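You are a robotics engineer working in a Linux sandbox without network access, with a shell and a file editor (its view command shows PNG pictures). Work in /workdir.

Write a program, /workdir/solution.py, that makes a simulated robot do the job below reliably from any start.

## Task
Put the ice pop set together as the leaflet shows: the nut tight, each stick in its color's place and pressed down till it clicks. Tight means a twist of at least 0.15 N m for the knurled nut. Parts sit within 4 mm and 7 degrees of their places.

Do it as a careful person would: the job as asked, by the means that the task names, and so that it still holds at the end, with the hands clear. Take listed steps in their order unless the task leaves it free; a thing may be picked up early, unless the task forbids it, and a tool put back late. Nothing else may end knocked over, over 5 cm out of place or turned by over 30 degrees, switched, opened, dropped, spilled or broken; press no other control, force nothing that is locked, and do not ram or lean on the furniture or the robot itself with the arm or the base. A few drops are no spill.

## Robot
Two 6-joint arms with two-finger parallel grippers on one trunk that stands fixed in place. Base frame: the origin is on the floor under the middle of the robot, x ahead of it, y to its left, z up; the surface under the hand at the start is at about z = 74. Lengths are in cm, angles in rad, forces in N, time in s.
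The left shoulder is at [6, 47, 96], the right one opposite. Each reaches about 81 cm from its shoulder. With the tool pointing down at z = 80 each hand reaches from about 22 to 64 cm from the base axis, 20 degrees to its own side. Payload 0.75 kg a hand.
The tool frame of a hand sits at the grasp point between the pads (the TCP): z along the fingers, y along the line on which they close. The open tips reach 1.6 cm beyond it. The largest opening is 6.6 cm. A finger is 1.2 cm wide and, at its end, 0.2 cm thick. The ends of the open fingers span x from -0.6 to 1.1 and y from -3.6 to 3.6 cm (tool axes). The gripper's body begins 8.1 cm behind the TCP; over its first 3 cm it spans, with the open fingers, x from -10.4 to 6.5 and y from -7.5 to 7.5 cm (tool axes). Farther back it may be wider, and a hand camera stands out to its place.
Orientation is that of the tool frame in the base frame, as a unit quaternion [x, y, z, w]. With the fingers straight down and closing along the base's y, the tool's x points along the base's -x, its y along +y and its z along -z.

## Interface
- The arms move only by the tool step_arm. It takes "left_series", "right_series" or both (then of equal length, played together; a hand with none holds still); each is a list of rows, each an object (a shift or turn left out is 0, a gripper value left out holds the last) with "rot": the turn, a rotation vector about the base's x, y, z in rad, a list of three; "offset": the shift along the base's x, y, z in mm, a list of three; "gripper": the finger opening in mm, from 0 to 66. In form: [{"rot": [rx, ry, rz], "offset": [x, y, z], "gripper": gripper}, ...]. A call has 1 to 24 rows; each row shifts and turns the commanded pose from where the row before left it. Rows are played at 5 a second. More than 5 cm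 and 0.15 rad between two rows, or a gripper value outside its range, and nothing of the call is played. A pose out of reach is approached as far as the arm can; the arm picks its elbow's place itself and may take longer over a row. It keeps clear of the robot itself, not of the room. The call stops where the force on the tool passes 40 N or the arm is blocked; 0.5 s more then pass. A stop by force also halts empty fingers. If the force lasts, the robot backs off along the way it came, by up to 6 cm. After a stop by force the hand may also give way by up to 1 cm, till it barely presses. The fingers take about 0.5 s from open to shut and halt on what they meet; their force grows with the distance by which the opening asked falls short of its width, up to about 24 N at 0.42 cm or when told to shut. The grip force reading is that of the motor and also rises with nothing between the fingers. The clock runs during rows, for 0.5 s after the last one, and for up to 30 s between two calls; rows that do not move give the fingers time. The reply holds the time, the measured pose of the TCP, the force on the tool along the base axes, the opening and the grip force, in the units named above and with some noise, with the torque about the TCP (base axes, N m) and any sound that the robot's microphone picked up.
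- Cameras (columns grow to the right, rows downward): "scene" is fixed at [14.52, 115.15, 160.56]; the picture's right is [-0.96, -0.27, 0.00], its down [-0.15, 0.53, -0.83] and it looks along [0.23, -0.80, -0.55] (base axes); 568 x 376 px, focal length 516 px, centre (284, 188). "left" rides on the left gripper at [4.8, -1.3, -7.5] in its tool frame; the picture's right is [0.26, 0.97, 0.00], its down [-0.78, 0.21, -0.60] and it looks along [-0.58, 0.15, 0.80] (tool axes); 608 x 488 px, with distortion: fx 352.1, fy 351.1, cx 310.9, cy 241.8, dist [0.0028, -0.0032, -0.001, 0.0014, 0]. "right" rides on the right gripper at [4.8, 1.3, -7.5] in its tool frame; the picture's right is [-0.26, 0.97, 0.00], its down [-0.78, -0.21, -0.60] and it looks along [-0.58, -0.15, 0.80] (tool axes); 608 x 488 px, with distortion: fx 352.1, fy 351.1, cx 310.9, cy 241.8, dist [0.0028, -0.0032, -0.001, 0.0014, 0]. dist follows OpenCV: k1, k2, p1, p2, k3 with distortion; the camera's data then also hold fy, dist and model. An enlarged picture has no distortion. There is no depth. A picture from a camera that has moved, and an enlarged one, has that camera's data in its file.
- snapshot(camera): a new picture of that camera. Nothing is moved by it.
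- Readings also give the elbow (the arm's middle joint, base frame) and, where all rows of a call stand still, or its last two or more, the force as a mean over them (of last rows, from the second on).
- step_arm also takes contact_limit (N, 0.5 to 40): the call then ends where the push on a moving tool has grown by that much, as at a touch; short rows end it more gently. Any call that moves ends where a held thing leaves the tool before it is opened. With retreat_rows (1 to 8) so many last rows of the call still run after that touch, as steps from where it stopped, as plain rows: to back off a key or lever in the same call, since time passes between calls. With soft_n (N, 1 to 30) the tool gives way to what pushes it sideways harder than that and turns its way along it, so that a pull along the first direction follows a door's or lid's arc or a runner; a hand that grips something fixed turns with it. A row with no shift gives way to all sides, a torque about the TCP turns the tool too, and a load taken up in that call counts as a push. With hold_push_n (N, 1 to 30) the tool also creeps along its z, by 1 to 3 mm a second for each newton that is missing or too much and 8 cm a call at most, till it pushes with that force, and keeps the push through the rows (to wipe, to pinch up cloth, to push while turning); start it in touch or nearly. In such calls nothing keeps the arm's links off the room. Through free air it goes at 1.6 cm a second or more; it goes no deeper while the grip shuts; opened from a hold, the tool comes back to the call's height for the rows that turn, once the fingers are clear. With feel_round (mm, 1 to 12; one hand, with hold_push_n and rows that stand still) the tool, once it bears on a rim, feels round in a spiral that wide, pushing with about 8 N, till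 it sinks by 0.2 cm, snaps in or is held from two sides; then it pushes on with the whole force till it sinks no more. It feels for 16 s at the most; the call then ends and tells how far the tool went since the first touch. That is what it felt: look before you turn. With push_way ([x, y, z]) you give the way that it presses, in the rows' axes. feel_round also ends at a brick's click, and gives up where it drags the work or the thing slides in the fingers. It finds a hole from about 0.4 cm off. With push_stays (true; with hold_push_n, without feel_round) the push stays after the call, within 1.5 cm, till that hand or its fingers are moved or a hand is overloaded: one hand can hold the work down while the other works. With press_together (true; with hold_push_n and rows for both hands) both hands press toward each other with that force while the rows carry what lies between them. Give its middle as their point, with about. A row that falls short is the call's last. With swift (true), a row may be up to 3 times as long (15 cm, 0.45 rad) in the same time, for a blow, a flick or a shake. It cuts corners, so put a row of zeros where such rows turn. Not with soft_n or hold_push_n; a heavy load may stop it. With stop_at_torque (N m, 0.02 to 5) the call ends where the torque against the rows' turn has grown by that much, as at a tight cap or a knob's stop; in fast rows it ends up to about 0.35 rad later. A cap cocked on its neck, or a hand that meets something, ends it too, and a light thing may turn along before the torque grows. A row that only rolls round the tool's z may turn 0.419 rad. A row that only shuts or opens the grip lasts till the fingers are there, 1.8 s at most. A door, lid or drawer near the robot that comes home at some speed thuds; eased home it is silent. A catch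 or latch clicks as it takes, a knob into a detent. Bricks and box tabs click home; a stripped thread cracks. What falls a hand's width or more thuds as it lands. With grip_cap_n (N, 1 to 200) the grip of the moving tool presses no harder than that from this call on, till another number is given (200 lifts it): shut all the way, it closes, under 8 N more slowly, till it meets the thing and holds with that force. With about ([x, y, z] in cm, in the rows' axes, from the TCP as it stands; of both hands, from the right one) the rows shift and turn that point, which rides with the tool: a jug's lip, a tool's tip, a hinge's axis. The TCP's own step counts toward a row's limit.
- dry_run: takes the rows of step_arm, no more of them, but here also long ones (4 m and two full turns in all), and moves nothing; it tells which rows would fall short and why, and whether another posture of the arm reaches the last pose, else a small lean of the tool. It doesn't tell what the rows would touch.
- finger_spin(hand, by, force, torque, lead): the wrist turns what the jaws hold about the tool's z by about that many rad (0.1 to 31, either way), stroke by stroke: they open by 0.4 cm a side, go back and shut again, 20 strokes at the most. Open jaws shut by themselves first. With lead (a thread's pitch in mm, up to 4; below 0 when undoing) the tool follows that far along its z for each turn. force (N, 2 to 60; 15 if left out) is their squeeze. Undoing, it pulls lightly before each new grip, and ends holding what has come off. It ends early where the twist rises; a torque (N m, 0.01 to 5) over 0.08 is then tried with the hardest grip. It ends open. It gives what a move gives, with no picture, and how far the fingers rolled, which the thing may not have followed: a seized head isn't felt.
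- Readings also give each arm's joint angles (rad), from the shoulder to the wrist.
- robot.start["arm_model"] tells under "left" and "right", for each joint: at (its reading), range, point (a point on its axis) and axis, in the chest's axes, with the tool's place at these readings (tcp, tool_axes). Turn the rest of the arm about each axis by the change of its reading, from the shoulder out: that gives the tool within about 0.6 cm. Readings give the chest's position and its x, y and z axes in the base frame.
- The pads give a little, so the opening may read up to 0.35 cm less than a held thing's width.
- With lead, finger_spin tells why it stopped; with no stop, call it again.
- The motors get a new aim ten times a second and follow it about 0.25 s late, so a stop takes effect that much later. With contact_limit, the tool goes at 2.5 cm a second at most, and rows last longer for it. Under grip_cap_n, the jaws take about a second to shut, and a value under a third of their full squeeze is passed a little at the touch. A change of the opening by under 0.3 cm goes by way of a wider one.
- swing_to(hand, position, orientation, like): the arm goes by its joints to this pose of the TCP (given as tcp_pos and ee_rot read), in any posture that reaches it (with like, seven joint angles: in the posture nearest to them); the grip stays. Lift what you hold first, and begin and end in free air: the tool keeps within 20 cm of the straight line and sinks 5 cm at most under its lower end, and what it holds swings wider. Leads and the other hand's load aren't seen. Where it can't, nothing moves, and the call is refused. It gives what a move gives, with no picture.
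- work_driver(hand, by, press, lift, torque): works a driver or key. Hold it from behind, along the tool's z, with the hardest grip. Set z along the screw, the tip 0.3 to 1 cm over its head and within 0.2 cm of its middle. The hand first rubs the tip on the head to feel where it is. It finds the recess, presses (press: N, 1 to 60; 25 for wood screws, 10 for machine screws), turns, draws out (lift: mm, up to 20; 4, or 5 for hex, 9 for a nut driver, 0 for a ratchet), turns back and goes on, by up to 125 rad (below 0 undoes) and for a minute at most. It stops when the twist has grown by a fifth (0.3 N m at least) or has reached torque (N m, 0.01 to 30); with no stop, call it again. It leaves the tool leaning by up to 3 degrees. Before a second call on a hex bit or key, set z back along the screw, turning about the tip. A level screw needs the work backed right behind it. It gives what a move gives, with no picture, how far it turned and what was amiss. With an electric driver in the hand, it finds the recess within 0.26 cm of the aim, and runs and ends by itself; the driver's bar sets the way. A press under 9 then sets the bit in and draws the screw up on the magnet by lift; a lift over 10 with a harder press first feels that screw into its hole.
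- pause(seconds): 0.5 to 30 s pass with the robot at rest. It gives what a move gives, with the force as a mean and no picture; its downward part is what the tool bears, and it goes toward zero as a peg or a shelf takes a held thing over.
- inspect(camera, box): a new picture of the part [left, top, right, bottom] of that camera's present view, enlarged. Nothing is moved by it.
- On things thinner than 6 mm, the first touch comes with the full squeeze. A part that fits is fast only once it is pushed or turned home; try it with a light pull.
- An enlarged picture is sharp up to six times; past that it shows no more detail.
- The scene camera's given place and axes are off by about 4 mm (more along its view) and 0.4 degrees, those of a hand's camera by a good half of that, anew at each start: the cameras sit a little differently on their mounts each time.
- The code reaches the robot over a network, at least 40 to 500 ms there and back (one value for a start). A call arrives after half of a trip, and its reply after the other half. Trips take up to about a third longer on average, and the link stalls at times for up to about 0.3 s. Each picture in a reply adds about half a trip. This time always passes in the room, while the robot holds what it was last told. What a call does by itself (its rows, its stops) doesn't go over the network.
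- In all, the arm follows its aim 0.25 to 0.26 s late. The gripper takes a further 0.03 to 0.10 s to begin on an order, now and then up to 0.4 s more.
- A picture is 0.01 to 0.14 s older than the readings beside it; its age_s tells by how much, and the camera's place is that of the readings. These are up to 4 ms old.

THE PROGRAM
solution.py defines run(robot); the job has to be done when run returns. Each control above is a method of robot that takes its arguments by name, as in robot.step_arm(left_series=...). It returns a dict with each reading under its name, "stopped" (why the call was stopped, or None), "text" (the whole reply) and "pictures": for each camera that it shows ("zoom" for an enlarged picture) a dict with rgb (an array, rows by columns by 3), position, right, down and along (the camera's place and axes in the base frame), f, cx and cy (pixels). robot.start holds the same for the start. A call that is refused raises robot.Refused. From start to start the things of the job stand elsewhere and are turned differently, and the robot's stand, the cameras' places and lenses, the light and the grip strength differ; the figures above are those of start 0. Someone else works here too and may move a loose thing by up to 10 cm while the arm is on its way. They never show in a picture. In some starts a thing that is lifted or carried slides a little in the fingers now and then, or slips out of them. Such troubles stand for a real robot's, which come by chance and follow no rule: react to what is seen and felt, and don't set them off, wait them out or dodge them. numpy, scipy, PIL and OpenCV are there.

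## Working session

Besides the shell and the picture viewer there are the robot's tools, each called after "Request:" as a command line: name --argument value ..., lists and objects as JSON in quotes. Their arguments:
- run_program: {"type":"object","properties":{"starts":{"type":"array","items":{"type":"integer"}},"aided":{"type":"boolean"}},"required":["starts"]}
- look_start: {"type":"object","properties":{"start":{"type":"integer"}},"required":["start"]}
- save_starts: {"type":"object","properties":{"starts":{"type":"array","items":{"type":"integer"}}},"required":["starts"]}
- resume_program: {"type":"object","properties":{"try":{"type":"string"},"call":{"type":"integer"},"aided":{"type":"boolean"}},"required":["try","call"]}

Start 0 reads:
clock: 0.0
left_tcp_pos: [32.47, 14.23, 103.77]
left_ee_rot: [0.0, 1.0, 0.005, -0.003]
left_ft_force: [0.6, 0.0, 0.1]
left_moment: [0.01, -0.02, 0.0]
left_gripper_width: 6.59
left_finger_force: 0.0
left_joint angles: [0.892, 0.222, 0.0, 1.356, 0.0, 1.576, 0.89]
left_elbow: [13.8, 37.3, 123.98]
right_tcp_pos: [33.44, -11.55, 101.63]
right_ee_rot: [-0.001, 1.0, -0.005, -0.003]
right_ft_force: [-0.6, -0.6, 0.4]
right_moment: [0.01, -0.02, 0.0]
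right_gripper_width: 6.63
right_finger_force: 0.0
right_joint angles: [0.911, 0.321, 0.0, 1.283, 0.0, 1.552, 0.909]
right_elbow: [15.38, -35.24, 122.5]
chest position: [0.01, -0.01, 96.0]
chest axes: [[1.0, 0.0, 0.0], [0.0, 1.0, 0.0], [0.0, 0.0, 1.0]]
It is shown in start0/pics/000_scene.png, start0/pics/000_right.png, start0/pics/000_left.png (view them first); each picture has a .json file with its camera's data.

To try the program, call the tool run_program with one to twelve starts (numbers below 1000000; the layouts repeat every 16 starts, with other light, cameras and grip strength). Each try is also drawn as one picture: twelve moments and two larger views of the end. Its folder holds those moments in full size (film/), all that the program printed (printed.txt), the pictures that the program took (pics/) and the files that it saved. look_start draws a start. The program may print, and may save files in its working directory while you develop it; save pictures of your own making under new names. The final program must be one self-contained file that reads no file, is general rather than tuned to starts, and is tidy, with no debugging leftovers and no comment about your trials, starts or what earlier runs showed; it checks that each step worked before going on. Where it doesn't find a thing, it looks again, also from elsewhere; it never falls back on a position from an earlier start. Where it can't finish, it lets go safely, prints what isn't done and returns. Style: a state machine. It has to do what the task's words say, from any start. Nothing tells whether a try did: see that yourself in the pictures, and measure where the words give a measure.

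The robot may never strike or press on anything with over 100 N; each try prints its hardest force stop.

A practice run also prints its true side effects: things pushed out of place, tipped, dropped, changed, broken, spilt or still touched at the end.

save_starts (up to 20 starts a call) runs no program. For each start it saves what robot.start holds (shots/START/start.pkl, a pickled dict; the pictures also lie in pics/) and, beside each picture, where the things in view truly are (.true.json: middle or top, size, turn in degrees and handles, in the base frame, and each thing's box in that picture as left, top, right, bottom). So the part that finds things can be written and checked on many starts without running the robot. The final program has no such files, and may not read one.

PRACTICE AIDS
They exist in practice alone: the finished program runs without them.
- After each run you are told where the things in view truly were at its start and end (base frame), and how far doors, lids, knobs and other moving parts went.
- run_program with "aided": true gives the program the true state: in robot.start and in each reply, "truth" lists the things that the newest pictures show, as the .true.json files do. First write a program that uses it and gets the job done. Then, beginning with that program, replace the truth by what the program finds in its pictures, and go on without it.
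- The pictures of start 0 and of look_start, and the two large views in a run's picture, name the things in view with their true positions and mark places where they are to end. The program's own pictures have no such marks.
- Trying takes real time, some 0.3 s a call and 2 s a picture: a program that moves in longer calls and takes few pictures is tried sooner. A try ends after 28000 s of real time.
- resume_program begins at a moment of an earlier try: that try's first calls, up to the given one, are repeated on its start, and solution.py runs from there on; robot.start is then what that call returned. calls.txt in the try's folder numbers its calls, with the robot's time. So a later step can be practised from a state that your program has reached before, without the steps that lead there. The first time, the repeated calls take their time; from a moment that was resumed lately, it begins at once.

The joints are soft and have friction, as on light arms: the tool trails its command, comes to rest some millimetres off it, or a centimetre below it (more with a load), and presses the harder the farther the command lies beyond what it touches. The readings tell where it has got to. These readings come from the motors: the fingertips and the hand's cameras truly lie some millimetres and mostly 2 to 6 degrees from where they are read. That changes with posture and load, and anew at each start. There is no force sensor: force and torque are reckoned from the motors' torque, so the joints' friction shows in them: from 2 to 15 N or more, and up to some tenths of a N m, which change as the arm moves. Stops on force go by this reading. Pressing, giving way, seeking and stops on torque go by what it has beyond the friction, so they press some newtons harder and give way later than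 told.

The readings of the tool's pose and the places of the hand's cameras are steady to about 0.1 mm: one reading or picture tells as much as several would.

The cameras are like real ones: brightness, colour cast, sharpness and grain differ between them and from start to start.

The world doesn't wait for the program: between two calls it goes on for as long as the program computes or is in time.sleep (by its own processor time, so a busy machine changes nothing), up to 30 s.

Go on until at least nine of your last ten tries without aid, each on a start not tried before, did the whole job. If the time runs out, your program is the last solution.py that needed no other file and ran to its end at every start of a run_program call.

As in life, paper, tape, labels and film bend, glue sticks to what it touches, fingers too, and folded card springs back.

```bash
cd /workdir; ls -laR . | head -50; cat start0/pics/*.json; nproc; free -g; python3 -V
```

```text
.:
total 16
drwxr-xr-x  4 agent agent 4096 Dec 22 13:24 .
drwxr-xr-x 22 root  root  4096 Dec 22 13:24 ..
drwxr-xr-x  2 agent agent 4096 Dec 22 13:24 pics
drwxr-xr-x  3 agent agent 4096 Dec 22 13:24 start0

./pics:
total 8
drwxr-xr-x 2 agent agent 4096 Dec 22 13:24 .
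drwxr-xr-x 4 agent agent 4096 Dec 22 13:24 ..

./start0:
total 12
drwxr-xr-x 3 agent agent 4096 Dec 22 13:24 .
drwxr-xr-x 4 agent agent 4096 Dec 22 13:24 ..
drwxr-xr-x 2 agent agent 4096 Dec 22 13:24 pics

./start0/pics:
total 1088
drwxr-xr-x 2 agent agent   4096 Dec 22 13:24 .
drwxr-xr-x 3 agent agent   4096 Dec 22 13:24 ..
-rw-r--r-- 1 agent agent    274 Jan  1  1970 000_left.json
-rw-r--r-- 1 agent agent 367091 Jan  1  1970 000_left.png
-rw-r--r-- 1 agent agent    275 Jan  1  1970 000_right.json
-rw-r--r-- 1 agent agent 377835 Jan  1  1970 000_right.png
-rw-r--r-- 1 agent agent    195 Jan  1  1970 000_scene.json
-rw-r--r-- 1 agent agent 340477 Jan  1  1970 000_scene.png
{"position": [27.77, 12.89, 111.26], "right": [-0.2555, 0.9668, 0.0103], "down": [0.7803, 0.1999, 0.5926], "along": [0.5708, 0.1594, -0.8054], "f": 352.1, "cx": 310.9, "cy": 241.8, "fy": 351.1, "dist": [0.0028, -0.0032, -0.001, 0.0014, 0], "model": "radial", "age_s": 0.022}{"position": [28.7, -10.27, 109.15], "right": [0.2542, 0.9671, -0.0133], "down": [0.7803, -0.197, 0.5936], "along": [0.5714, -0.1612, -0.8047], "f": 352.1, "cx": 310.9, "cy": 241.8, "fy": 351.1, "dist": [0.0028, -0.0032, -0.001, 0.0014, 0], "model": "radial", "age_s": 0.043}{"position": [14.52, 115.15, 160.56], "right": [-0.962, -0.2729, 0.0], "down": [-0.1509, 0.532, -0.8332], "along": [0.2274, -0.8016, -0.553], "f": 516.5, "cx": 284.0, "cy": 188.0, "age_s": 0.082}2
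               total        used        free      shared  buff/cache   available
Mem:               3           0           3           0           0           3
Swap:              0           0           0
Python 3.13.15
```

View /workdir/start0/pics/000_scene.png

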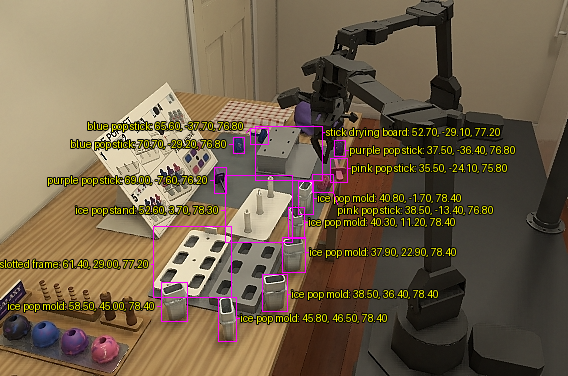

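View /workdir/start0/pics/000_right.png

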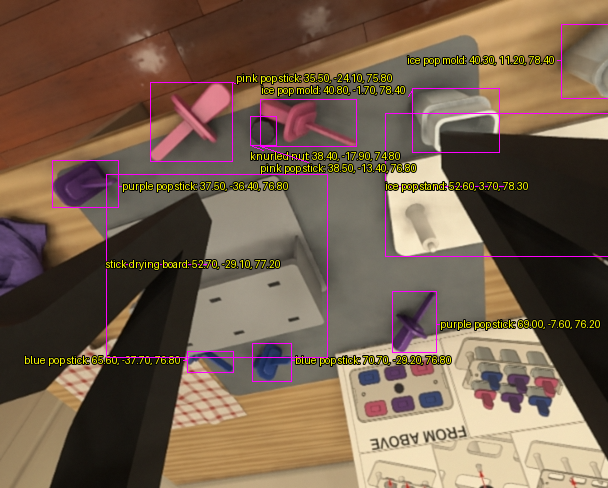

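View /workdir/start0/pics/000_left.png

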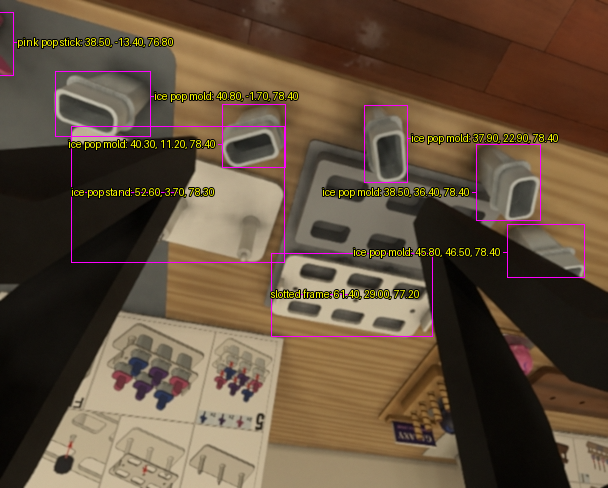

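Request:
save_starts --starts '[0,1,2,3,4,5,6,7,8,9,10,11,12,13,14,15]'

```text
shots/0: start.pkl, pics/000_scene.true.json, pics/000_right.true.json, pics/000_left.true.json
shots/1: start.pkl, pics/000_scene.true.json, pics/000_right.true.json, pics/000_left.true.json
shots/2: start.pkl, pics/000_scene.true.json, pics/000_right.true.json, pics/000_left.true.json
shots/3: start.pkl, pics/000_scene.true.json, pics/000_right.true.json, pics/000_left.true.json
shots/4: start.pkl, pics/000_scene.true.json, pics/000_right.true.json, pics/000_left.true.json
shots/5: start.pkl, pics/000_scene.true.json, pics/000_right.true.json, pics/000_left.true.json
shots/6: start.pkl, pics/000_scene.true.json, pics/000_right.true.json, pics/000_left.true.json
shots/7: start.pkl, pics/000_scene.true.json, pics/000_right.true.json, pics/000_left.true.json
shots/8: start.pkl, pics/000_scene.true.json, pics/000_right.true.json, pics/000_left.true.json
shots/9: start.pkl, pics/000_scene.true.json, pics/000_right.true.json, pics/000_left.true.json
shots/10: start.pkl, pics/000_scene.true.json, pics/000_right.true.json, pics/000_left.true.json
shots/11: start.pkl, pics/000_scene.true.json, pics/000_right.true.json, pics/000_left.true.json
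shots/12: start.pkl, pics/000_scene.true.json, pics/000_right.true.json, pics/000_left.true.json
shots/13: start.pkl, pics/000_scene.true.json, pics/000_right.true.json, pics/000_left.true.json
shots/14: start.pkl, pics/000_scene.true.json, pics/000_right.true.json, pics/000_left.true.json
shots/15: start.pkl, pics/000_scene.true.json, pics/000_right.true.json, pics/000_left.true.json
```

```bash
cd /workdir; ls -R shots/0; cat shots/0/pics/000_scene.true.json; echo; cat shots/0/pics/000_right.true.json; python3 -c "
import pickle
d=pickle.load(open('shots/0/start.pkl','rb'))
for k,v in d.items():
    if k=='pictures':
        for c,p in v.items(): print(c,{a:(b if a!='rgb' else b.shape) for a,b in p.items()})
    else: print(k,':',v)
"; pip list 2>/dev/null; which gcc g++ cc
```

```text
shots/0:
pics
start.pkl

shots/0/pics:
000_left.json
000_left.png
000_left.true.json
000_right.json
000_right.png
000_right.true.json
000_scene.json
000_scene.png
000_scene.true.json
{"time_s": 0.0, "things": [{"name": "ice pop stand", "centre": [52.6, 3.7, 78.3], "size": [23.0, 12.4, 8.7], "yaw": -94.0, "tilt": 0, "foot_top_z": [74.0, 82.7], "box": [225, 175, 292, 242]}, {"name": "slotted frame", "centre": [61.4, 29.0, 77.2], "size": [22.4, 11.6, 2.5], "yaw": -90.0, "tilt": 0, "foot_top_z": [76.0, 78.5], "box": [153, 226, 231, 297]}, {"name": "ice pop mold", "centre": [37.9, 22.9, 78.4], "size": [5.3, 3.3, 8.8], "yaw": 29.0, "tilt": 0, "foot_top_z": [74.0, 82.8], "box": [282, 237, 305, 272]}, {"name": "ice pop mold", "centre": [38.5, 36.4, 78.4], "size": [5.3, 3.3, 8.8], "yaw": -153.0, "tilt": 0, "foot_top_z": [74.0, 82.8], "box": [262, 274, 287, 311]}, {"name": "ice pop mold", "centre": [40.3, 11.2, 78.4], "size": [5.3, 3.3, 8.8], "yaw": -59.0, "tilt": 0, "foot_top_z": [74.0, 82.8],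 "box": [288, 207, 304, 238]}, {"name": "ice pop mold", "centre": [45.8, 46.5, 78.4], "size": [5.3, 3.3, 8.8], "yaw": -64.0, "tilt": 0, "foot_top_z": [74.0, 82.8], "box": [218, 297, 236, 341]}, {"name": "ice pop mold", "centre": [40.8, -1.7, 78.4], "size": [5.3, 3.3, 8.8], "yaw": 83.0, "tilt": 0, "foot_top_z": [74.0, 82.8], "box": [298, 181, 313, 214]}, {"name": "ice pop mold", "centre": [58.5, 45.0, 78.4], "size": [5.3, 3.3, 8.8], "yaw": -137.0, "tilt": 0, "foot_top_z": [74.0, 82.8], "box": [161, 282, 187, 321]}, {"name": "knurled nut", "centre": [38.4, -17.9, 74.8], "size": [2.4, 2.4, 1.7], "yaw": 76.0, "tilt": 0, "foot_top_z": [74.0, 75.7]}, {"name": "blue pop stick", "centre": [70.7, -29.2, 76.8], "size": [5.2, 3.2, 9.6], "yaw": -60.0, "tilt": 115, "foot_top_z": [72.4, 81.2], "box": [233, 137, 244, 153]}, {"name": "purple pop stick", "centre": [69.0, -7.6, 76.2], "size": [5.2, 3.2, 9.6], "yaw": 130.0, "tilt": 68, "foot_top_z": [71.9, 80.4], "box": [214, 167, 226, 193]}, {"name": "pink pop stick", "centre": [35.5, -24.1, 75.8], "size": [5.2, 3.2, 9.6], "yaw": -159.0, "tilt": 105, "foot_top_z": [73.0, 78.6], "box": [330, 158, 347, 182]}, {"name": "pink pop stick", "centre": [38.5, -13.4, 76.8], "size": [5.2, 3.2, 9.6], "yaw": -122.0, "tilt": 115, "foot_top_z": [72.4, 81.2], "box": [312, 174, 333, 192]}, {"name": "purple pop stick", "centre": [37.5, -36.4, 76.8], "size": [5.2, 3.2, 9.6], "yaw": -90.0, "tilt": 115, "foot_top_z": [72.4, 81.2], "box": [334, 140, 345, 156]}, {"name": "blue pop stick", "centre": [65.6, -37.7, 76.8], "size": [5.2, 3.2, 9.6], "yaw": -129.0, "tilt": 115, "foot_top_z": [72.4, 81.2], "box": [250, 128, 268, 144]}, {"name": "stick drying board", "centre": [52.7, -29.1, 77.2], "size": [22.0, 18.0, 6.5], "yaw": -88.0, "tilt": 0, "foot_top_z": [74.0,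 80.5], "box": [255, 126, 322, 180]}]}
{"time_s": 0.0, "things": [{"name": "ice pop stand", "centre": [52.6, 3.7, 78.3], "size": [23.0, 12.4, 8.7], "yaw": -94.0, "tilt": 0, "foot_top_z": [74.0, 82.7], "box": [385, 113, 625, 256]}, {"name": "slotted frame", "centre": [61.4, 29.0, 77.2], "size": [22.4, 11.6, 2.5], "yaw": -90.0, "tilt": 0, "foot_top_z": [76.0, 78.5]}, {"name": "ice pop mold", "centre": [37.9, 22.9, 78.4], "size": [5.3, 3.3, 8.8], "yaw": 29.0, "tilt": 0, "foot_top_z": [74.0, 82.8]}, {"name": "ice pop mold", "centre": [38.5, 36.4, 78.4], "size": [5.3, 3.3, 8.8], "yaw": -153.0, "tilt": 0, "foot_top_z": [74.0, 82.8]}, {"name": "ice pop mold", "centre": [40.3, 11.2, 78.4], "size": [5.3, 3.3, 8.8], "yaw": -59.0, "tilt": 0, "foot_top_z": [74.0, 82.8], "box": [561, 24, 626, 98]}, {"name": "ice pop mold", "centre": [45.8, 46.5, 78.4], "size": [5.3, 3.3, 8.8], "yaw": -64.0, "tilt": 0, "foot_top_z": [74.0, 82.8]}, {"name": "ice pop mold", "centre": [40.8, -1.7, 78.4], "size": [5.3, 3.3, 8.8], "yaw": 83.0, "tilt": 0, "foot_top_z": [74.0, 82.8], "box": [412, 88, 499, 152]}, {"name": "ice pop mold", "centre": [58.5, 45.0, 78.4], "size": [5.3, 3.3, 8.8], "yaw": -137.0, "tilt": 0, "foot_top_z": [74.0, 82.8]}, {"name": "knurled nut", "centre": [38.4, -17.9, 74.8], "size": [2.4, 2.4, 1.7], "yaw": 76.0, "tilt": 0, "foot_top_z": [74.0, 75.7], "box": [250, 116, 276, 145]}, {"name": "blue pop stick", "centre": [70.7, -29.2, 76.8], "size": [5.2, 3.2, 9.6], "yaw": -60.0, "tilt": 115, "foot_top_z": [72.4, 81.2], "box": [252, 343, 291, 381]}, {"name": "purple pop stick", "centre": [69.0, -7.6, 76.2], "size": [5.2, 3.2, 9.6], "yaw": 130.0, "tilt": 68, "foot_top_z": [71.9, 80.4], "box": [392, 291, 436, 352]}, {"name": "pink pop stick", "centre": [35.5, -24.1, 75.8], "size": [5.2, 3.2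, 9.6], "yaw": -159.0, "tilt": 105, "foot_top_z": [73.0, 78.6], "box": [150, 82, 232, 161]}, {"name": "pink pop stick", "centre": [38.5, -13.4, 76.8], "size": [5.2, 3.2, 9.6], "yaw": -122.0, "tilt": 115, "foot_top_z": [72.4, 81.2], "box": [260, 99, 356, 146]}, {"name": "purple pop stick", "centre": [37.5, -36.4, 76.8], "size": [5.2, 3.2, 9.6], "yaw": -90.0, "tilt": 115, "foot_top_z": [72.4, 81.2], "box": [52, 160, 118, 207]}, {"name": "blue pop stick", "centre": [65.6, -37.7, 76.8], "size": [5.2, 3.2, 9.6], "yaw": -129.0, "tilt": 115, "foot_top_z": [72.4, 81.2], "box": [187, 351, 233, 372]}, {"name": "stick drying board", "centre": [52.7, -29.1, 77.2], "size": [22.0, 18.0, 6.5], "yaw": -88.0, "tilt": 0, "foot_top_z": [74.0, 80.5], "box": [106, 174, 327, 357]}]}stopped : None
text : clock: 0.0
left_tcp_pos: [32.47, 14.23, 103.77]
left_ee_rot: [0.0, 1.0, 0.005, -0.003]
left_ft_force: [0.6, 0.0, 0.1]
left_moment: [0.01, -0.02, 0.0]
left_gripper_width: 6.59
left_finger_force: 0.0
left_joint angles: [0.892, 0.222, 0.0, 1.356, 0.0, 1.576, 0.89]
left_elbow: [13.8, 37.3, 123.98]
right_tcp_pos: [33.44, -11.55, 101.63]
right_ee_rot: [-0.001, 1.0, -0.005, -0.003]
right_ft_force: [-0.6, -0.6, 0.4]
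right_moment: [0.01, -0.02, 0.0]
right_gripper_width: 6.63
right_finger_force: 0.0
right_joint angles: [0.911, 0.321, 0.0, 1.283, 0.0, 1.552, 0.909]
right_elbow: [15.38, -35.24, 122.5]
chest position: [0.01, -0.01, 96.0]
chest axes: [[1.0, 0.0, 0.0], [0.0, 1.0, 0.0], [0.0, 0.0, 1.0]]
clock : 0.0
left_tcp_pos : [32.47, 14.23, 103.77]
left_ee_rot : [0.0, 1.0, 0.005, -0.003]
left_ft_force : [0.6, 0.0, 0.1]
left_moment : [0.01, -0.02, 0.0]
left_gripper_width : 6.59
left_finger_force : 0.0
left_joint angles : [0.892, 0.222, 0.0, 1.356, 0.0, 1.576, 0.89]
left_elbow : [13.8, 37.3, 123.98]
right_tcp_pos : [33.44, -11.55, 101.63]
right_ee_rot : [-0.001, 1.0, -0.005, -0.003]
right_ft_force : [-0.6, -0.6, 0.4]
right_moment : [0.01, -0.02, 0.0]
right_gripper_width : 6.63
right_finger_force : 0.0
right_joint angles : [0.911, 0.321, 0.0, 1.283, 0.0, 1.552, 0.909]
right_elbow : [15.38, -35.24, 122.5]
chest position : [0.01, -0.01, 96.0]
chest axes : [[1.0, 0.0, 0.0], [0.0, 1.0, 0.0], [0.0, 0.0, 1.0]]
scene {'position': array([ 14.52, 115.15, 160.56]), 'right': array([-0.962 , -0.2729,  0.    ]), 'down': array([-0.1509,  0.532 , -0.8332]), 'along': array([ 0.2274, -0.8016, -0.553 ]), 'f': 516.5, 'cx': 284.0, 'cy': 188.0, 'age_s': 0.082, 'rgb': (376, 568, 3)}
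right {'position': array([ 28.7 , -10.27, 109.15]), 'right': array([ 0.2542,  0.9671, -0.0133]), 'down': array([ 0.7803, -0.197 ,  0.5936]), 'along': array([ 0.5714, -0.1612, -0.8047]), 'f': 352.1, 'cx': 310.9, 'cy': 241.8, 'fy': 351.1, 'dist': array([ 0.0028, -0.0032, -0.001 ,  0.0014,  0.    ]), 'model': 'radial', 'age_s': 0.043, 'rgb': (488, 608, 3)}
left {'position': array([ 27.77,  12.89, 111.26]), 'right': array([-0.2555,  0.9668,  0.0103]), 'down': array([0.7803, 0.1999, 0.5926]), 'along': array([ 0.5708,  0.1594, -0.8054]), 'f': 352.1, 'cx': 310.9, 'cy': 241.8, 'fy': 351.1, 'dist': array([ 0.0028, -0.0032, -0.001 ,  0.0014,  0.    ]), 'model': 'radial', 'age_s': 0.022, 'rgb': (488, 608, 3)}
arm_model : {'left': {'at': [0.89151, 0.22131, 0.0, 1.3563, 0.00035, 1.57673, 0.89012], 'range': [[-3.05433, 3.05433], [-1.81514, 1.22173], [0.0, 0.0], [0.03491, 3.10669], [-3.05433, 3.05433], [-1.8326, 2.19911], [-3.05433, 3.05433]], 'point': [[6.0, 47.0, -4.8], [6.0, 47.0, 0.0], [6.0, 47.0, 0.0], [13.79, 37.36, 27.96], [26.35, 21.8, 27.82], [32.64, 14.02, 27.76], [32.55, 14.12, 17.28]], 'axis': [[0.0, 0.0, -1.0], [0.778, 0.6283, 0.0], [0.0, 0.0, 0.0], [0.778, 0.6283, 0.0], [-0.6282, 0.778, 0.0068], [0.778, 0.6283, -0.0003], [0.0083, -0.0097, 0.9999]], 'slides': [False, False, False, False, False, False, False], 'tcp': [32.48, 14.21, 7.78], 'tool_axes': [[-1.0, 0.0006, 0.0075], [0.0006, 1.0, 0.0097], [-0.0075, 0.0097, -0.9999]]}, 'right': {'at': [0.91176, 0.32027, 0.0, 1.28334, -0.00017, 1.55125, 0.90949], 'range': [[-3.05433, 3.05433], [-1.81514, 1.22173], [0.0, 0.0], [0.03491, 3.10669], [-3.05433, 3.05433], [-1.8326, 2.19911], [-3.05433, 3.05433]], 'point': [[6.0, -47.0, -4.81], [6.0, -47.0, 0.0], [6.0, -47.0, 0.0], [15.25, -35.06, 26.6], [27.49, -19.26, 25.94], [33.61, -11.36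, 25.61], [33.52, -11.47, 15.14]], 'axis': [[0.0, 0.0, 1.0], [-0.7905, 0.6124, 0.0], [0.0, 0.0, 0.0], [-0.7905, 0.6124, 0.0], [0.6121, 0.7901, -0.0329], [-0.7905, 0.6124, -0.0001], [-0.0081, -0.0106, -0.9999]], 'slides': [False, False, False, False, False, False, False], 'tcp': [33.45, -11.57, 5.64], 'tool_axes': [[-1.0, -0.0013, 0.0073], [-0.0014, 0.9999, -0.0106], [-0.0073, -0.0106, -0.9999]]}}which: no gcc in (/usr/local/sbin:/usr/local/bin:/usr/sbin:/usr/bin:/sbin:/bin)
which: no g++ in (/usr/local/sbin:/usr/local/bin:/usr/sbin:/usr/bin:/sbin:/bin)
which: no cc in (/usr/local/sbin:/usr/local/bin:/usr/sbin:/usr/bin:/sbin:/bin)
```

Request:
look_start --start 1

```text
clock: 0.0
left_tcp_pos: [33.98, 9.99, 98.4]
left_ee_rot: [0.001, 1.0, 0.004, -0.003]
left_ft_force: [0.1, 0.1, -0.5]
left_moment: [-0.02, -0.02, 0.01]
left_gripper_width: 6.6
left_finger_force: 0.1
left_joint angles: [0.923, 0.386, 0.0, 1.292, 0.0, 1.477, 0.922]
left_elbow: [16.21, 33.28, 121.68]
right_tcp_pos: [39.74, -25.15, 104.25]
right_ee_rot: [-0.001, 1.0, -0.003, -0.005]
right_ft_force: [0.1, 0.2, -0.3]
right_moment: [0.05, 0.01, -0.03]
right_gripper_width: 6.63
right_finger_force: 0.0
right_joint angles: [0.574, 0.152, 0.0, 1.436, 0.002, 1.564, 0.571]
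right_elbow: [14.64, -40.98, 124.86]
chest position: [-0.03, 0.02, 95.99]
chest axes: [[1.0, 0.0, 0.0], [0.0, 1.0, 0.0], [0.0, 0.0, 1.0]]
pictures: runs/002_start1/pics/000_scene.png, runs/002_start1/pics/000_right.png, runs/002_start1/pics/000_left.png
```

```bash
cd /workdir; python3 -c "
import numpy, scipy, cv2, PIL
print(numpy.__version__, scipy.__version__, cv2.__version__, PIL.__version__)
import importlib.metadata as m
print([d.metadata['Name'] for d in m.distributions()])
"
mkdir -p v; python3 -c "
import cv2,numpy as np
for k in range(2):
    ims=[cv2.imread(f'shots/{i}/pics/000_scene.png') for i in range(8*k,8*k+8)]
    ims=[cv2.putText(im,str(8*k+i),(5,25),0,0.9,(0,255,255),2) for i,im in enumerate(ims)]
    ims.append(ims[0]*0)
    cv2.imwrite(f'v/sc{k}.png',np.vstack([np.hstack(ims[3*r:3*r+3]) for r in range(3)]))
"
python3 -c "
import json
for i in range(16):
    T={}
    for c in ['scene','left','right']:
        for t in json.load(open(f'shots/{i}/pics/000_{c}.true.json'))['things']:
            T[(t['name'],tuple(t['centre']))]=t
    print('start',i)
    s=''
    for k in sorted(T):
        t=T[k]; n=t['name'].replace('ice pop ','').replace(' pop stick','').replace('stick drying ','').replace('knurled ','').replace('slotted ','')
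        s+=f\"{n}({t['centre'][0]:.0f},{t['centre'][1]:.0f} y{t['yaw']:.0f}\"+(f\" t{t['tilt']}\" if t['tilt'] else '')+') '
    print(s)
    print({t['name'].split()[-1]:(t['size']) for t in T.values()}, [t['foot_top_z'] for t in T.values() if 'frame' in t['name'] or 'stand' in t['name']])
"
```

```text
2.3.5 1.16.1 4.12.0 12.3.0
['opencv-python-headless', 'PyOpenGL', 'scipy', 'pillow', 'fsspec', 'numpy', 'absl-py', 'glfw', 'mujoco', 'etils', 'typing_extensions', 'importlib_resources', 'zipp']
start 0
blue(66,-38 y-129 t115) blue(71,-29 y-60 t115) mold(38,23 y29) mold(38,36 y-153) mold(40,11 y-59) mold(41,-2 y83) mold(46,46 y-64) mold(58,45 y-137) stand(53,4 y-94) nut(38,-18 y76) pink(36,-24 y-159 t105) pink(38,-13 y-122 t115) purple(38,-36 y-90 t115) purple(69,-8 y130 t68) frame(61,29 y-90) board(53,-29 y-88) 
{'stand': [23.0, 12.4, 8.7], 'frame': [22.4, 11.6, 2.5], 'mold': [5.3, 3.3, 8.8], 'nut': [2.4, 2.4, 1.7], 'stick': [5.2, 3.2, 9.6], 'board': [22.0, 18.0, 6.5]} [[74.0, 82.7], [76.0, 78.5]]
start 1
blue(41,-48 y21 t115) blue(59,-10 y136 t115) mold(33,5 y-18) mold(33,18 y161) mold(34,28 y169) mold(40,7 y-90) mold(40,14 y-90) mold(43,30 y15) stand(43,-10 y153) nut(38,-34 y-104) mold drying board(50,14 y-90) pink(39,-26 y-172 t115) pink(42,-43 y-89 t112) purple(62,-35 y57 t105) purple(63,-45 y-97 t105) frame(56,14 y-90) 
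{'stand': [23.0, 12.4, 8.7], 'frame': [22.4, 11.6, 2.5], 'mold': [5.3, 3.3, 8.8], 'nut': [2.4, 2.4, 1.7], 'stick': [5.2, 3.2, 9.6], 'board': [24.4, 27.0, 3.0]} [[74.0, 82.7], [76.0, 78.5]]
start 2
blue(38,-24 y-64 t107) blue(41,-1 y-9 t115) mold(33,26 y180) mold(34,38 y-36) mold(34,4 y-144) mold(35,19 y115) mold(52,54 y91) mold(56,19 y-1) stand(52,6 y-11) nut(63,-11 y-110) mold drying board(50,34 y-90) pink(42,-28 y35 t115) pink(42,-18 y167 t105) purple(42,-9 y25 t105) purple(52,-40 y-24 t115) frame(56,34 y-90) 
{'stand': [23.0, 12.4, 8.7], 'frame': [22.4, 11.6, 2.5], 'mold': [5.3, 3.3, 8.8], 'nut': [2.4, 2.4, 1.7], 'stick': [5.2, 3.2, 9.6], 'board': [24.4, 27.0, 3.0]} [[74.0, 82.7], [76.0, 78.5]]
start 3
blue(27,-6 y145 t115) blue(56,-30 y-111 t97) mold(28,27 y-94) mold(30,-4 y-25) mold(30,44 y111) mold(42,51 y-100) mold(42,28 y-88) mold(44,10 y-162 t81) stand(51,2 y11) nut(28,-20 y139) mold drying board(46,28 y-88) pink(38,-32 y-108 t109) pink(42,-5 y83 t131) purple(30,14 y117 t115) purple(58,-41 y-89 t114) frame(53,28 y-88) 
{'stand': [23.0, 12.4, 8.7], 'frame': [22.4, 11.6, 2.5], 'mold': [5.3, 3.3, 8.8], 'nut': [2.4, 2.4, 1.7], 'stick': [5.2, 3.2, 9.6], 'board': [24.4, 27.0, 3.0]} [[74.0, 82.7], [76.0, 78.5]]
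start 4Traceback (most recent call last):
  File "<string>", line 12, in <module>
    s+=f"{n}({t['centre'][0]:.0f},{t['centre'][1]:.0f} y{t['yaw']:.0f}"+(f" t{t['tilt']}" if t['tilt'] else '')+') '
                                                         ~^^^^^^^
KeyError: 'yaw'
```

View /workdir/v/sc0.png

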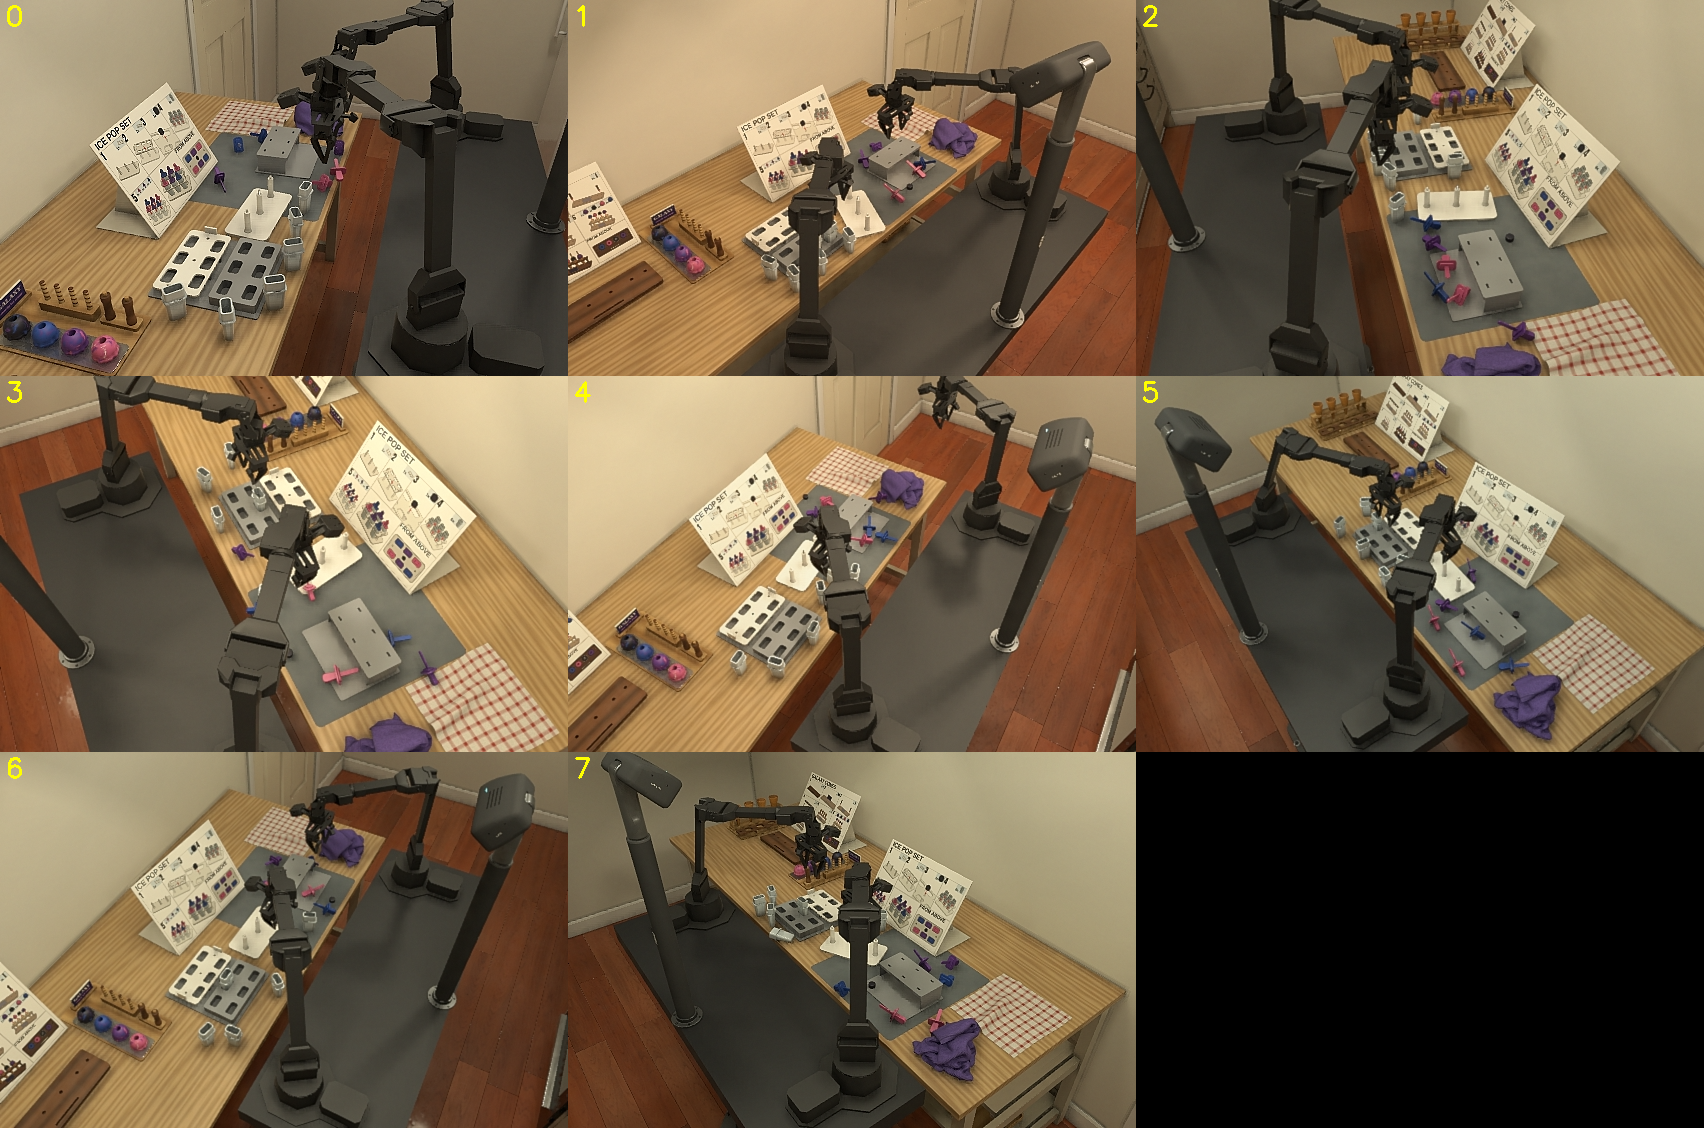

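```bash
cd /workdir; cat > lst.py <<'E'
import json,sys
for i in map(int,sys.argv[1:]):
    T={}
    for c in ['scene','left','right']:
        for t in json.load(open(f'shots/{i}/pics/000_{c}.true.json'))['things']:
            T[(t['name'],tuple(t['centre']))]=t
    s=f'start {i}: '
    for k in sorted(T):
        t=T[k]; n=t['name'].replace('ice pop ','').replace(' pop stick','').replace('stick drying ','S').replace('mold drying ','M').replace('knurled ','').replace('slotted ','')
        s+=f"{n}({t['centre'][0]:.0f},{t['centre'][1]:.0f},{t['centre'][2]:.1f} y{t.get('yaw',999):.0f}"+(f" t{t['tilt']}" if t.get('tilt') else '')+') '
    print(s)
E
python3 lst.py 4 5 6 7 8 9 10 11 12 13 14 15
```

```text
start 4: blue(35,-27,75.7 y92 t97) blue(44,-28,76.3 y-151 t105) mold(33,26,78.4 y-81) mold(35,-2,78.4 y-70) mold(36,42,78.4 y-167) mold(40,11,78.4 y134) mold(42,2,78.4 y167) mold(47,47,78.4 y-84) stand(55,0,78.3 y-85) Mboard(50,29,75.5 y-90) pink(42,-20,77.3 y-134 t115) pink(66,-32,75.8 y-112 t105) purple(49,-44,76.8 y62 t107) purple(66,-25,75.8 y114 t105) purple t-shirt(44,-56,77.0 y999) frame(56,29,77.2 y-90) 
start 5: blue(40,-35,77.3 y-62 t115) blue(42,-53,75.8 y-129 t105) mold(28,-0,78.4 y-90) mold(28,33,78.4 y26) mold(29,17,78.4 y-2) mold(36,1,78.4 y119) mold(41,26,78.9 y-90) mold(42,38,78.4 y150) stand(48,-8,78.3 y-92) nut(57,-38,74.8 y-27) Mboard(45,19,75.5 y-90) pink(28,-42,76.8 y-95 t115) pink(32,-23,76.8 y-102 t115) purple(40,-21,75.8 y16 t105) purple(56,-14,76.8 y-109 t115) frame(51,19,77.2 y-90) 
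start 6: blue(30,-24,76.8 y-160 t115) blue(45,-45,76.8 y-31 t115) mold(29,17,78.4 y-36) mold(32,-13,78.4 y25) mold(32,40,78.4 y3) mold(34,6,78.4 y-85) mold(39,43,78.4 y78) mold(44,23,78.9 y-90) stand(48,-4,78.3 y-90) nut(30,-31,74.8 y98) pink(38,-31,76.3 y139 t105) pink(52,-21,80.4 y3 t3) purple(59,-24,75.8 y-24 t105) purple(60,-39,75.8 y-15 t105) frame(55,23,77.2 y-90) Sboard(44,-32,77.2 y-88) 
start 7: blue(27,-12,76.8 y100 t115) blue(58,-28,75.8 y-83 t105) mold(27,28,75.5 y33 t84) mold(28,47,78.4 y-7) mold(28,38,78.4 y-123) mold(36,49,78.4 y-105) mold(41,34,78.9 y-90) mold(60,10,78.4 y-52) stand(45,6,78.3 y117) nut(37,-15,75.3 y-15) pink(33,-30,76.8 y-67 t107) pink(42,-40,75.8 y-59 t101) purple(58,-16,76.8 y91 t116) purple(65,-23,76.8 y-1 t115) frame(51,34,77.2 y-90) Sboard(44,-22,77.2 y-90) 
start 8: blue(44,-24,77.3 y-26 t115) blue(65,-34,75.8 y-100 t105) mold(34,32,78.4 y-96) mold(36,19,78.4 y2) mold(40,12,78.4 y-95) mold(41,51,75.5 y-7 t84) mold(42,-0,78.4 y104) mold(49,52,78.4 y66) stand(53,6,78.3 y-90) nut(34,-11,74.8 y109) Mboard(50,34,75.5 y-90) pink(38,-31,76.8 y-180 t115) pink(62,-1,76.7 y-168 t99) purple(68,-20,76.8 y-38 t115) frame(56,34,77.2 y-90) Sboard(49,-22,77.2 y-90) 
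start 9: blue(44,-30,77.3 y61 t115) blue(65,-15,76.8 y-78 t115) mold(33,18,78.4 y-38) mold(36,6,78.4 y-34) mold(38,-8,78.4 y173) mold(38,43,75.5 y179 t84) mold(47,32,78.9 y-91) mold(61,9,78.4 y-173) stand(51,-6,78.3 y-90) nut(61,-18,74.8 y-92) pink(38,-41,76.8 y-69 t115) pink(40,-13,75.8 y144 t105) purple(36,-19,76.8 y108 t115) purple(70,-33,76.8 y10 t115) frame(58,25,77.2 y-91) Sboard(49,-32,77.2 y-90) 
start 10: blue(30,-36,76.8 y-91 t115) blue(36,-42,75.4 y92 t77) mold(30,18,78.4 y78) mold(32,11,78.4 y-84) mold(34,4,78.4 y-69) mold(41,36,78.9 y-90) mold(41,50,78.4 y-98) mold(60,1,78.4 y-99) stand(47,-1,78.3 y-88) nut(41,-42,74.8 y33) pink(58,-25,75.8 y-68 t105) pink(61,-36,76.8 y-90 t115) purple(32,-21,76.8 y-147 t115) purple(60,-18,75.8 y-127 t105) frame(52,28,77.2 y-90) Sboard(44,-27,77.2 y-90) 
start 11: blue(30,-11,76.8 y78 t115) blue(41,-9,75.8 y-116 t105) mold(29,38,78.4 y68) mold(30,3,78.4 y-124) mold(32,19,78.4 y-139) mold(39,55,78.4 y-96) mold(41,27,78.9 y-90) mold(59,17,78.4 y28) stand(48,6,78.3 y-90) nut(38,-28,75.3 y116) pink(29,11,76.8 y179 t115) pink(34,-4,76.8 y40 t115) purple(34,-19,75.8 y-90 t105) purple(62,-13,76.8 y-74 t115) frame(51,34,77.2 y-90) Sboard(44,-23,77.2 y-80) 
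start 12: blue(36,10,76.8 y116 t115) blue(68,-11,76.8 y28 t115) mold(32,30,78.4 y-74) mold(33,49,78.4 y-92) mold(34,39,78.4 y-64) mold(36,64,78.4 y-171) mold(38,21,78.4 y-30) mold(45,61,75.5 y18 t84) stand(56,14,78.3 y-125) nut(38,-24,74.8 y174) pink(46,-11,76.3 y106 t105) pink(68,-25,76.8 y-14 t115) purple(32,-3,76.8 y-91 t115) purple(51,-23,80.3 y-135 t5) frame(56,44,77.2 y-90) Sboard(49,-12,77.2 y-90) 
start 13: blue(35,-7,76.7 y102 t99) blue(59,-7,76.8 y90 t115) mold(28,39,78.4 y78) mold(29,24,78.4 y16) mold(35,34,78.9 y-90) mold(35,51,78.4 y63) mold(41,34,78.9 y-90) mold(60,10,78.4 y136) stand(40,7,78.3 y-107) nut(32,-20,74.8 y147) pink(37,-41,75.6 y67 t90) pink(68,-22,76.8 y-6 t115) purple(36,-24,76.4 y-88 t112) purple(60,0,76.8 y-22 t115) frame(51,34,77.2 y-90) Sboard(44,-20,77.2 y-88) 
start 14: blue(40,-20,76.8 y81 t115) blue(42,-6,76.8 y88 t115) mold(37,26,78.4 y87) mold(38,37,78.4 y-1) mold(41,12,78.4 y61) mold(43,46,78.4 y145) mold(58,50,78.4 y-87) mold(74,27,78.4 y-120) stand(58,0,78.3 y-90) nut(74,-26,74.8 y157) Mboard(55,29,75.5 y-90) pink(48,1,75.6 y121 t90) pink(50,-31,76.3 y5 t105) purple(43,-29,75.8 y-101 t105) purple(66,-13,76.8 y-95 t115) frame(61,29,77.2 y-90) 
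start 15: blue(63,-36,75.8 y85 t105) blue(70,-39,75.8 y12 t105) mold(33,11,78.4 y95) mold(33,20,78.4 y-134) mold(34,28,78.4 y-178) mold(35,-14,78.4 y-117) mold(39,37,78.4 y38) mold(58,-20,78.4 y170) stand(56,-2,78.3 y-5) nut(41,-16,74.8 y88) Mboard(50,19,75.5 y-90) pink(36,5,76.8 y122 t115) pink(37,-53,76.8 y-166 t115) purple(37,-20,76.8 y72 t115) purple(40,-23,76.8 y69 t115) frame(56,19,77.2 y-90) 
```

View /workdir/v/sc1.png

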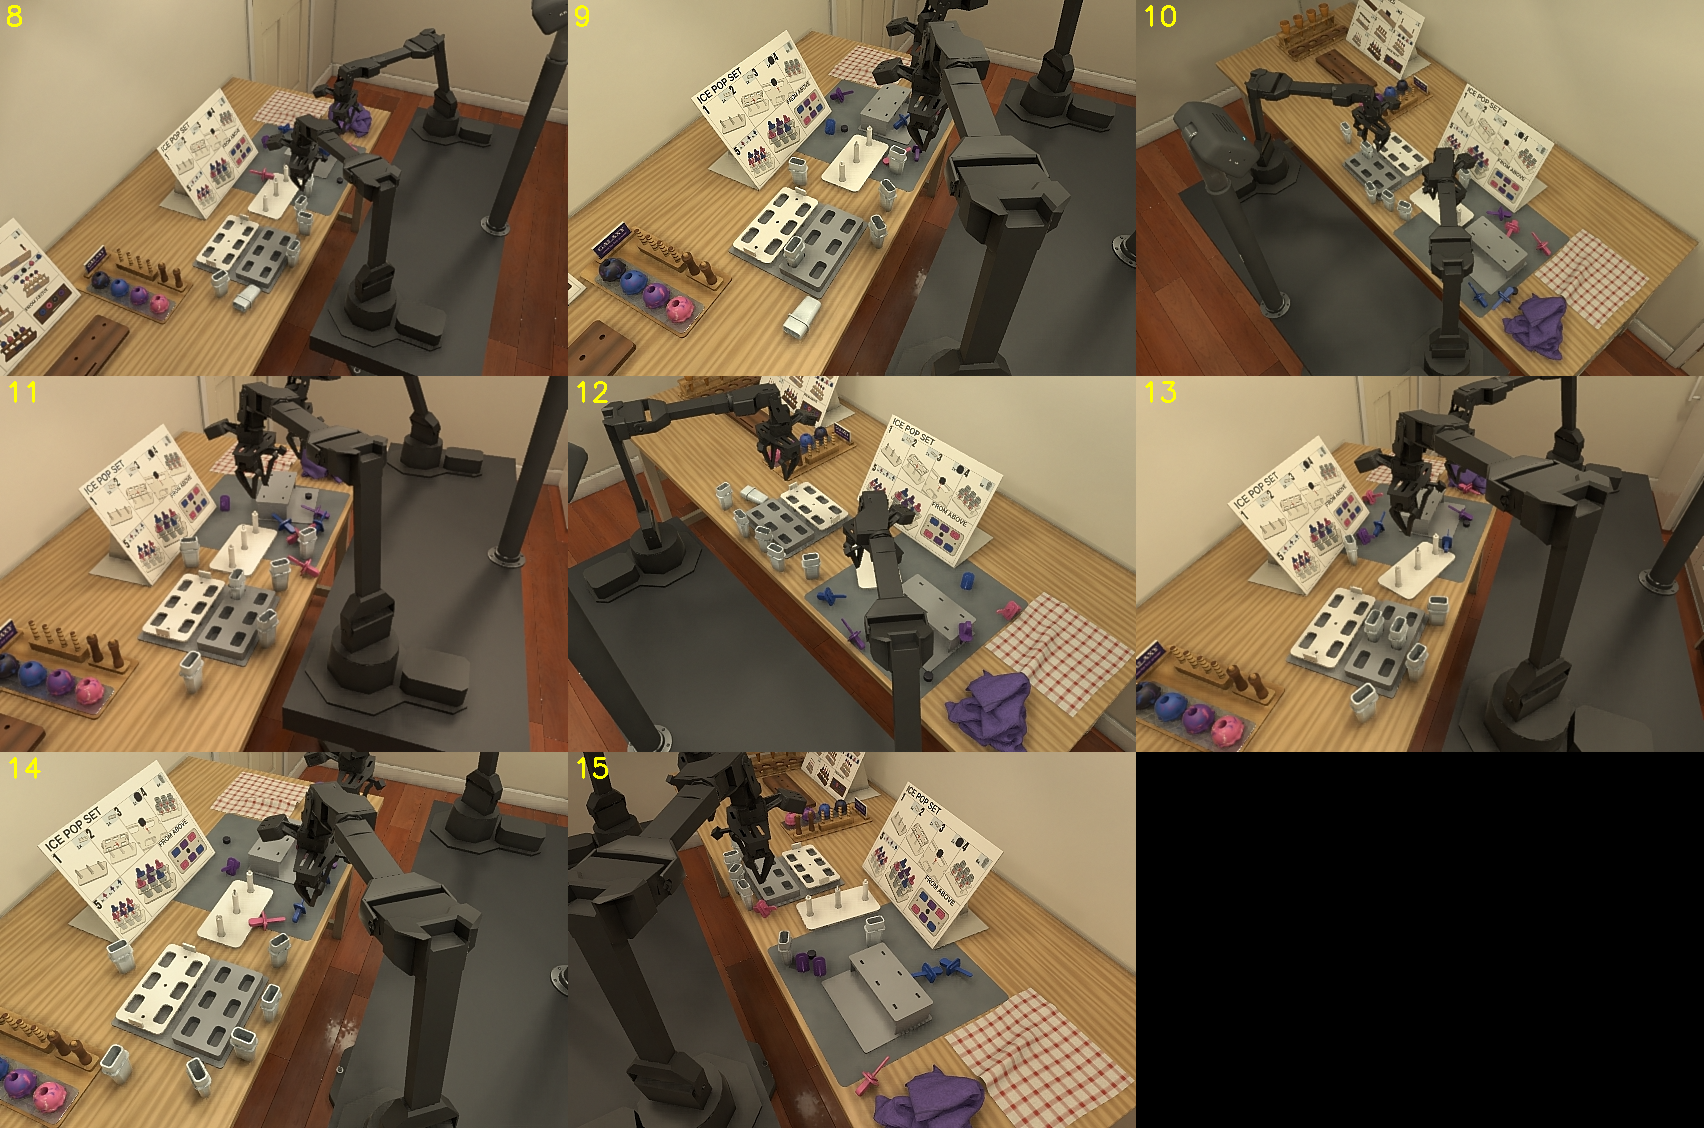

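```bash
cd /workdir; cat > solution.py <<'E'
import numpy as np, time, sys, os
def run(robot):
    print(sys.version, os.cpu_count())
    t=time.time()
    r=robot.inspect(camera='scene',box=[30,0,230,190]); print(r['text'], list(r.keys()), {k:(v if k!='rgb' else v.shape) for k,v in r['pictures']['zoom'].items()},time.time()-t)
    r=robot.inspect(camera='scene',box=[130,185,280,315])
    r=robot.inspect(camera='scene',box=[190,100,320,200])
    r=robot.step_arm(right_series=[dict(rot=[0,-0.07,0],offset=[10,10,3])]*10,left_series=[dict(offset=[0,15,0])]*10)
    print(r['text'], list(r.keys()), list(r['pictures']),time.time()-t)
    r=robot.step_arm(right_series=[dict()]*3)
    print(r['text'],time.time()-t)
    r=robot.snapshot(camera='right'); print(r['text'],time.time()-t)
    r=robot.inspect(camera='right',box=[0,0,608,488]); print(r['text'],{k:(v if k!='rgb' else v.shape) for k,v in r['pictures']['zoom'].items()},time.time()-t)
    r=robot.inspect(camera='right',box=[200,100,450,350]); print(r['text'],{k:(v if k!='rgb' else v.shape) for k,v in r['pictures']['zoom'].items()},time.time()-t)
    r=robot.snapshot(camera='left')
    print(r.get('truth'))
    r=robot.dry_run(right_series=[dict(offset=[400,0,0])]*2); print(r['text'],list(r.keys()),time.time()-t)
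E
```

```text
(no output)
```

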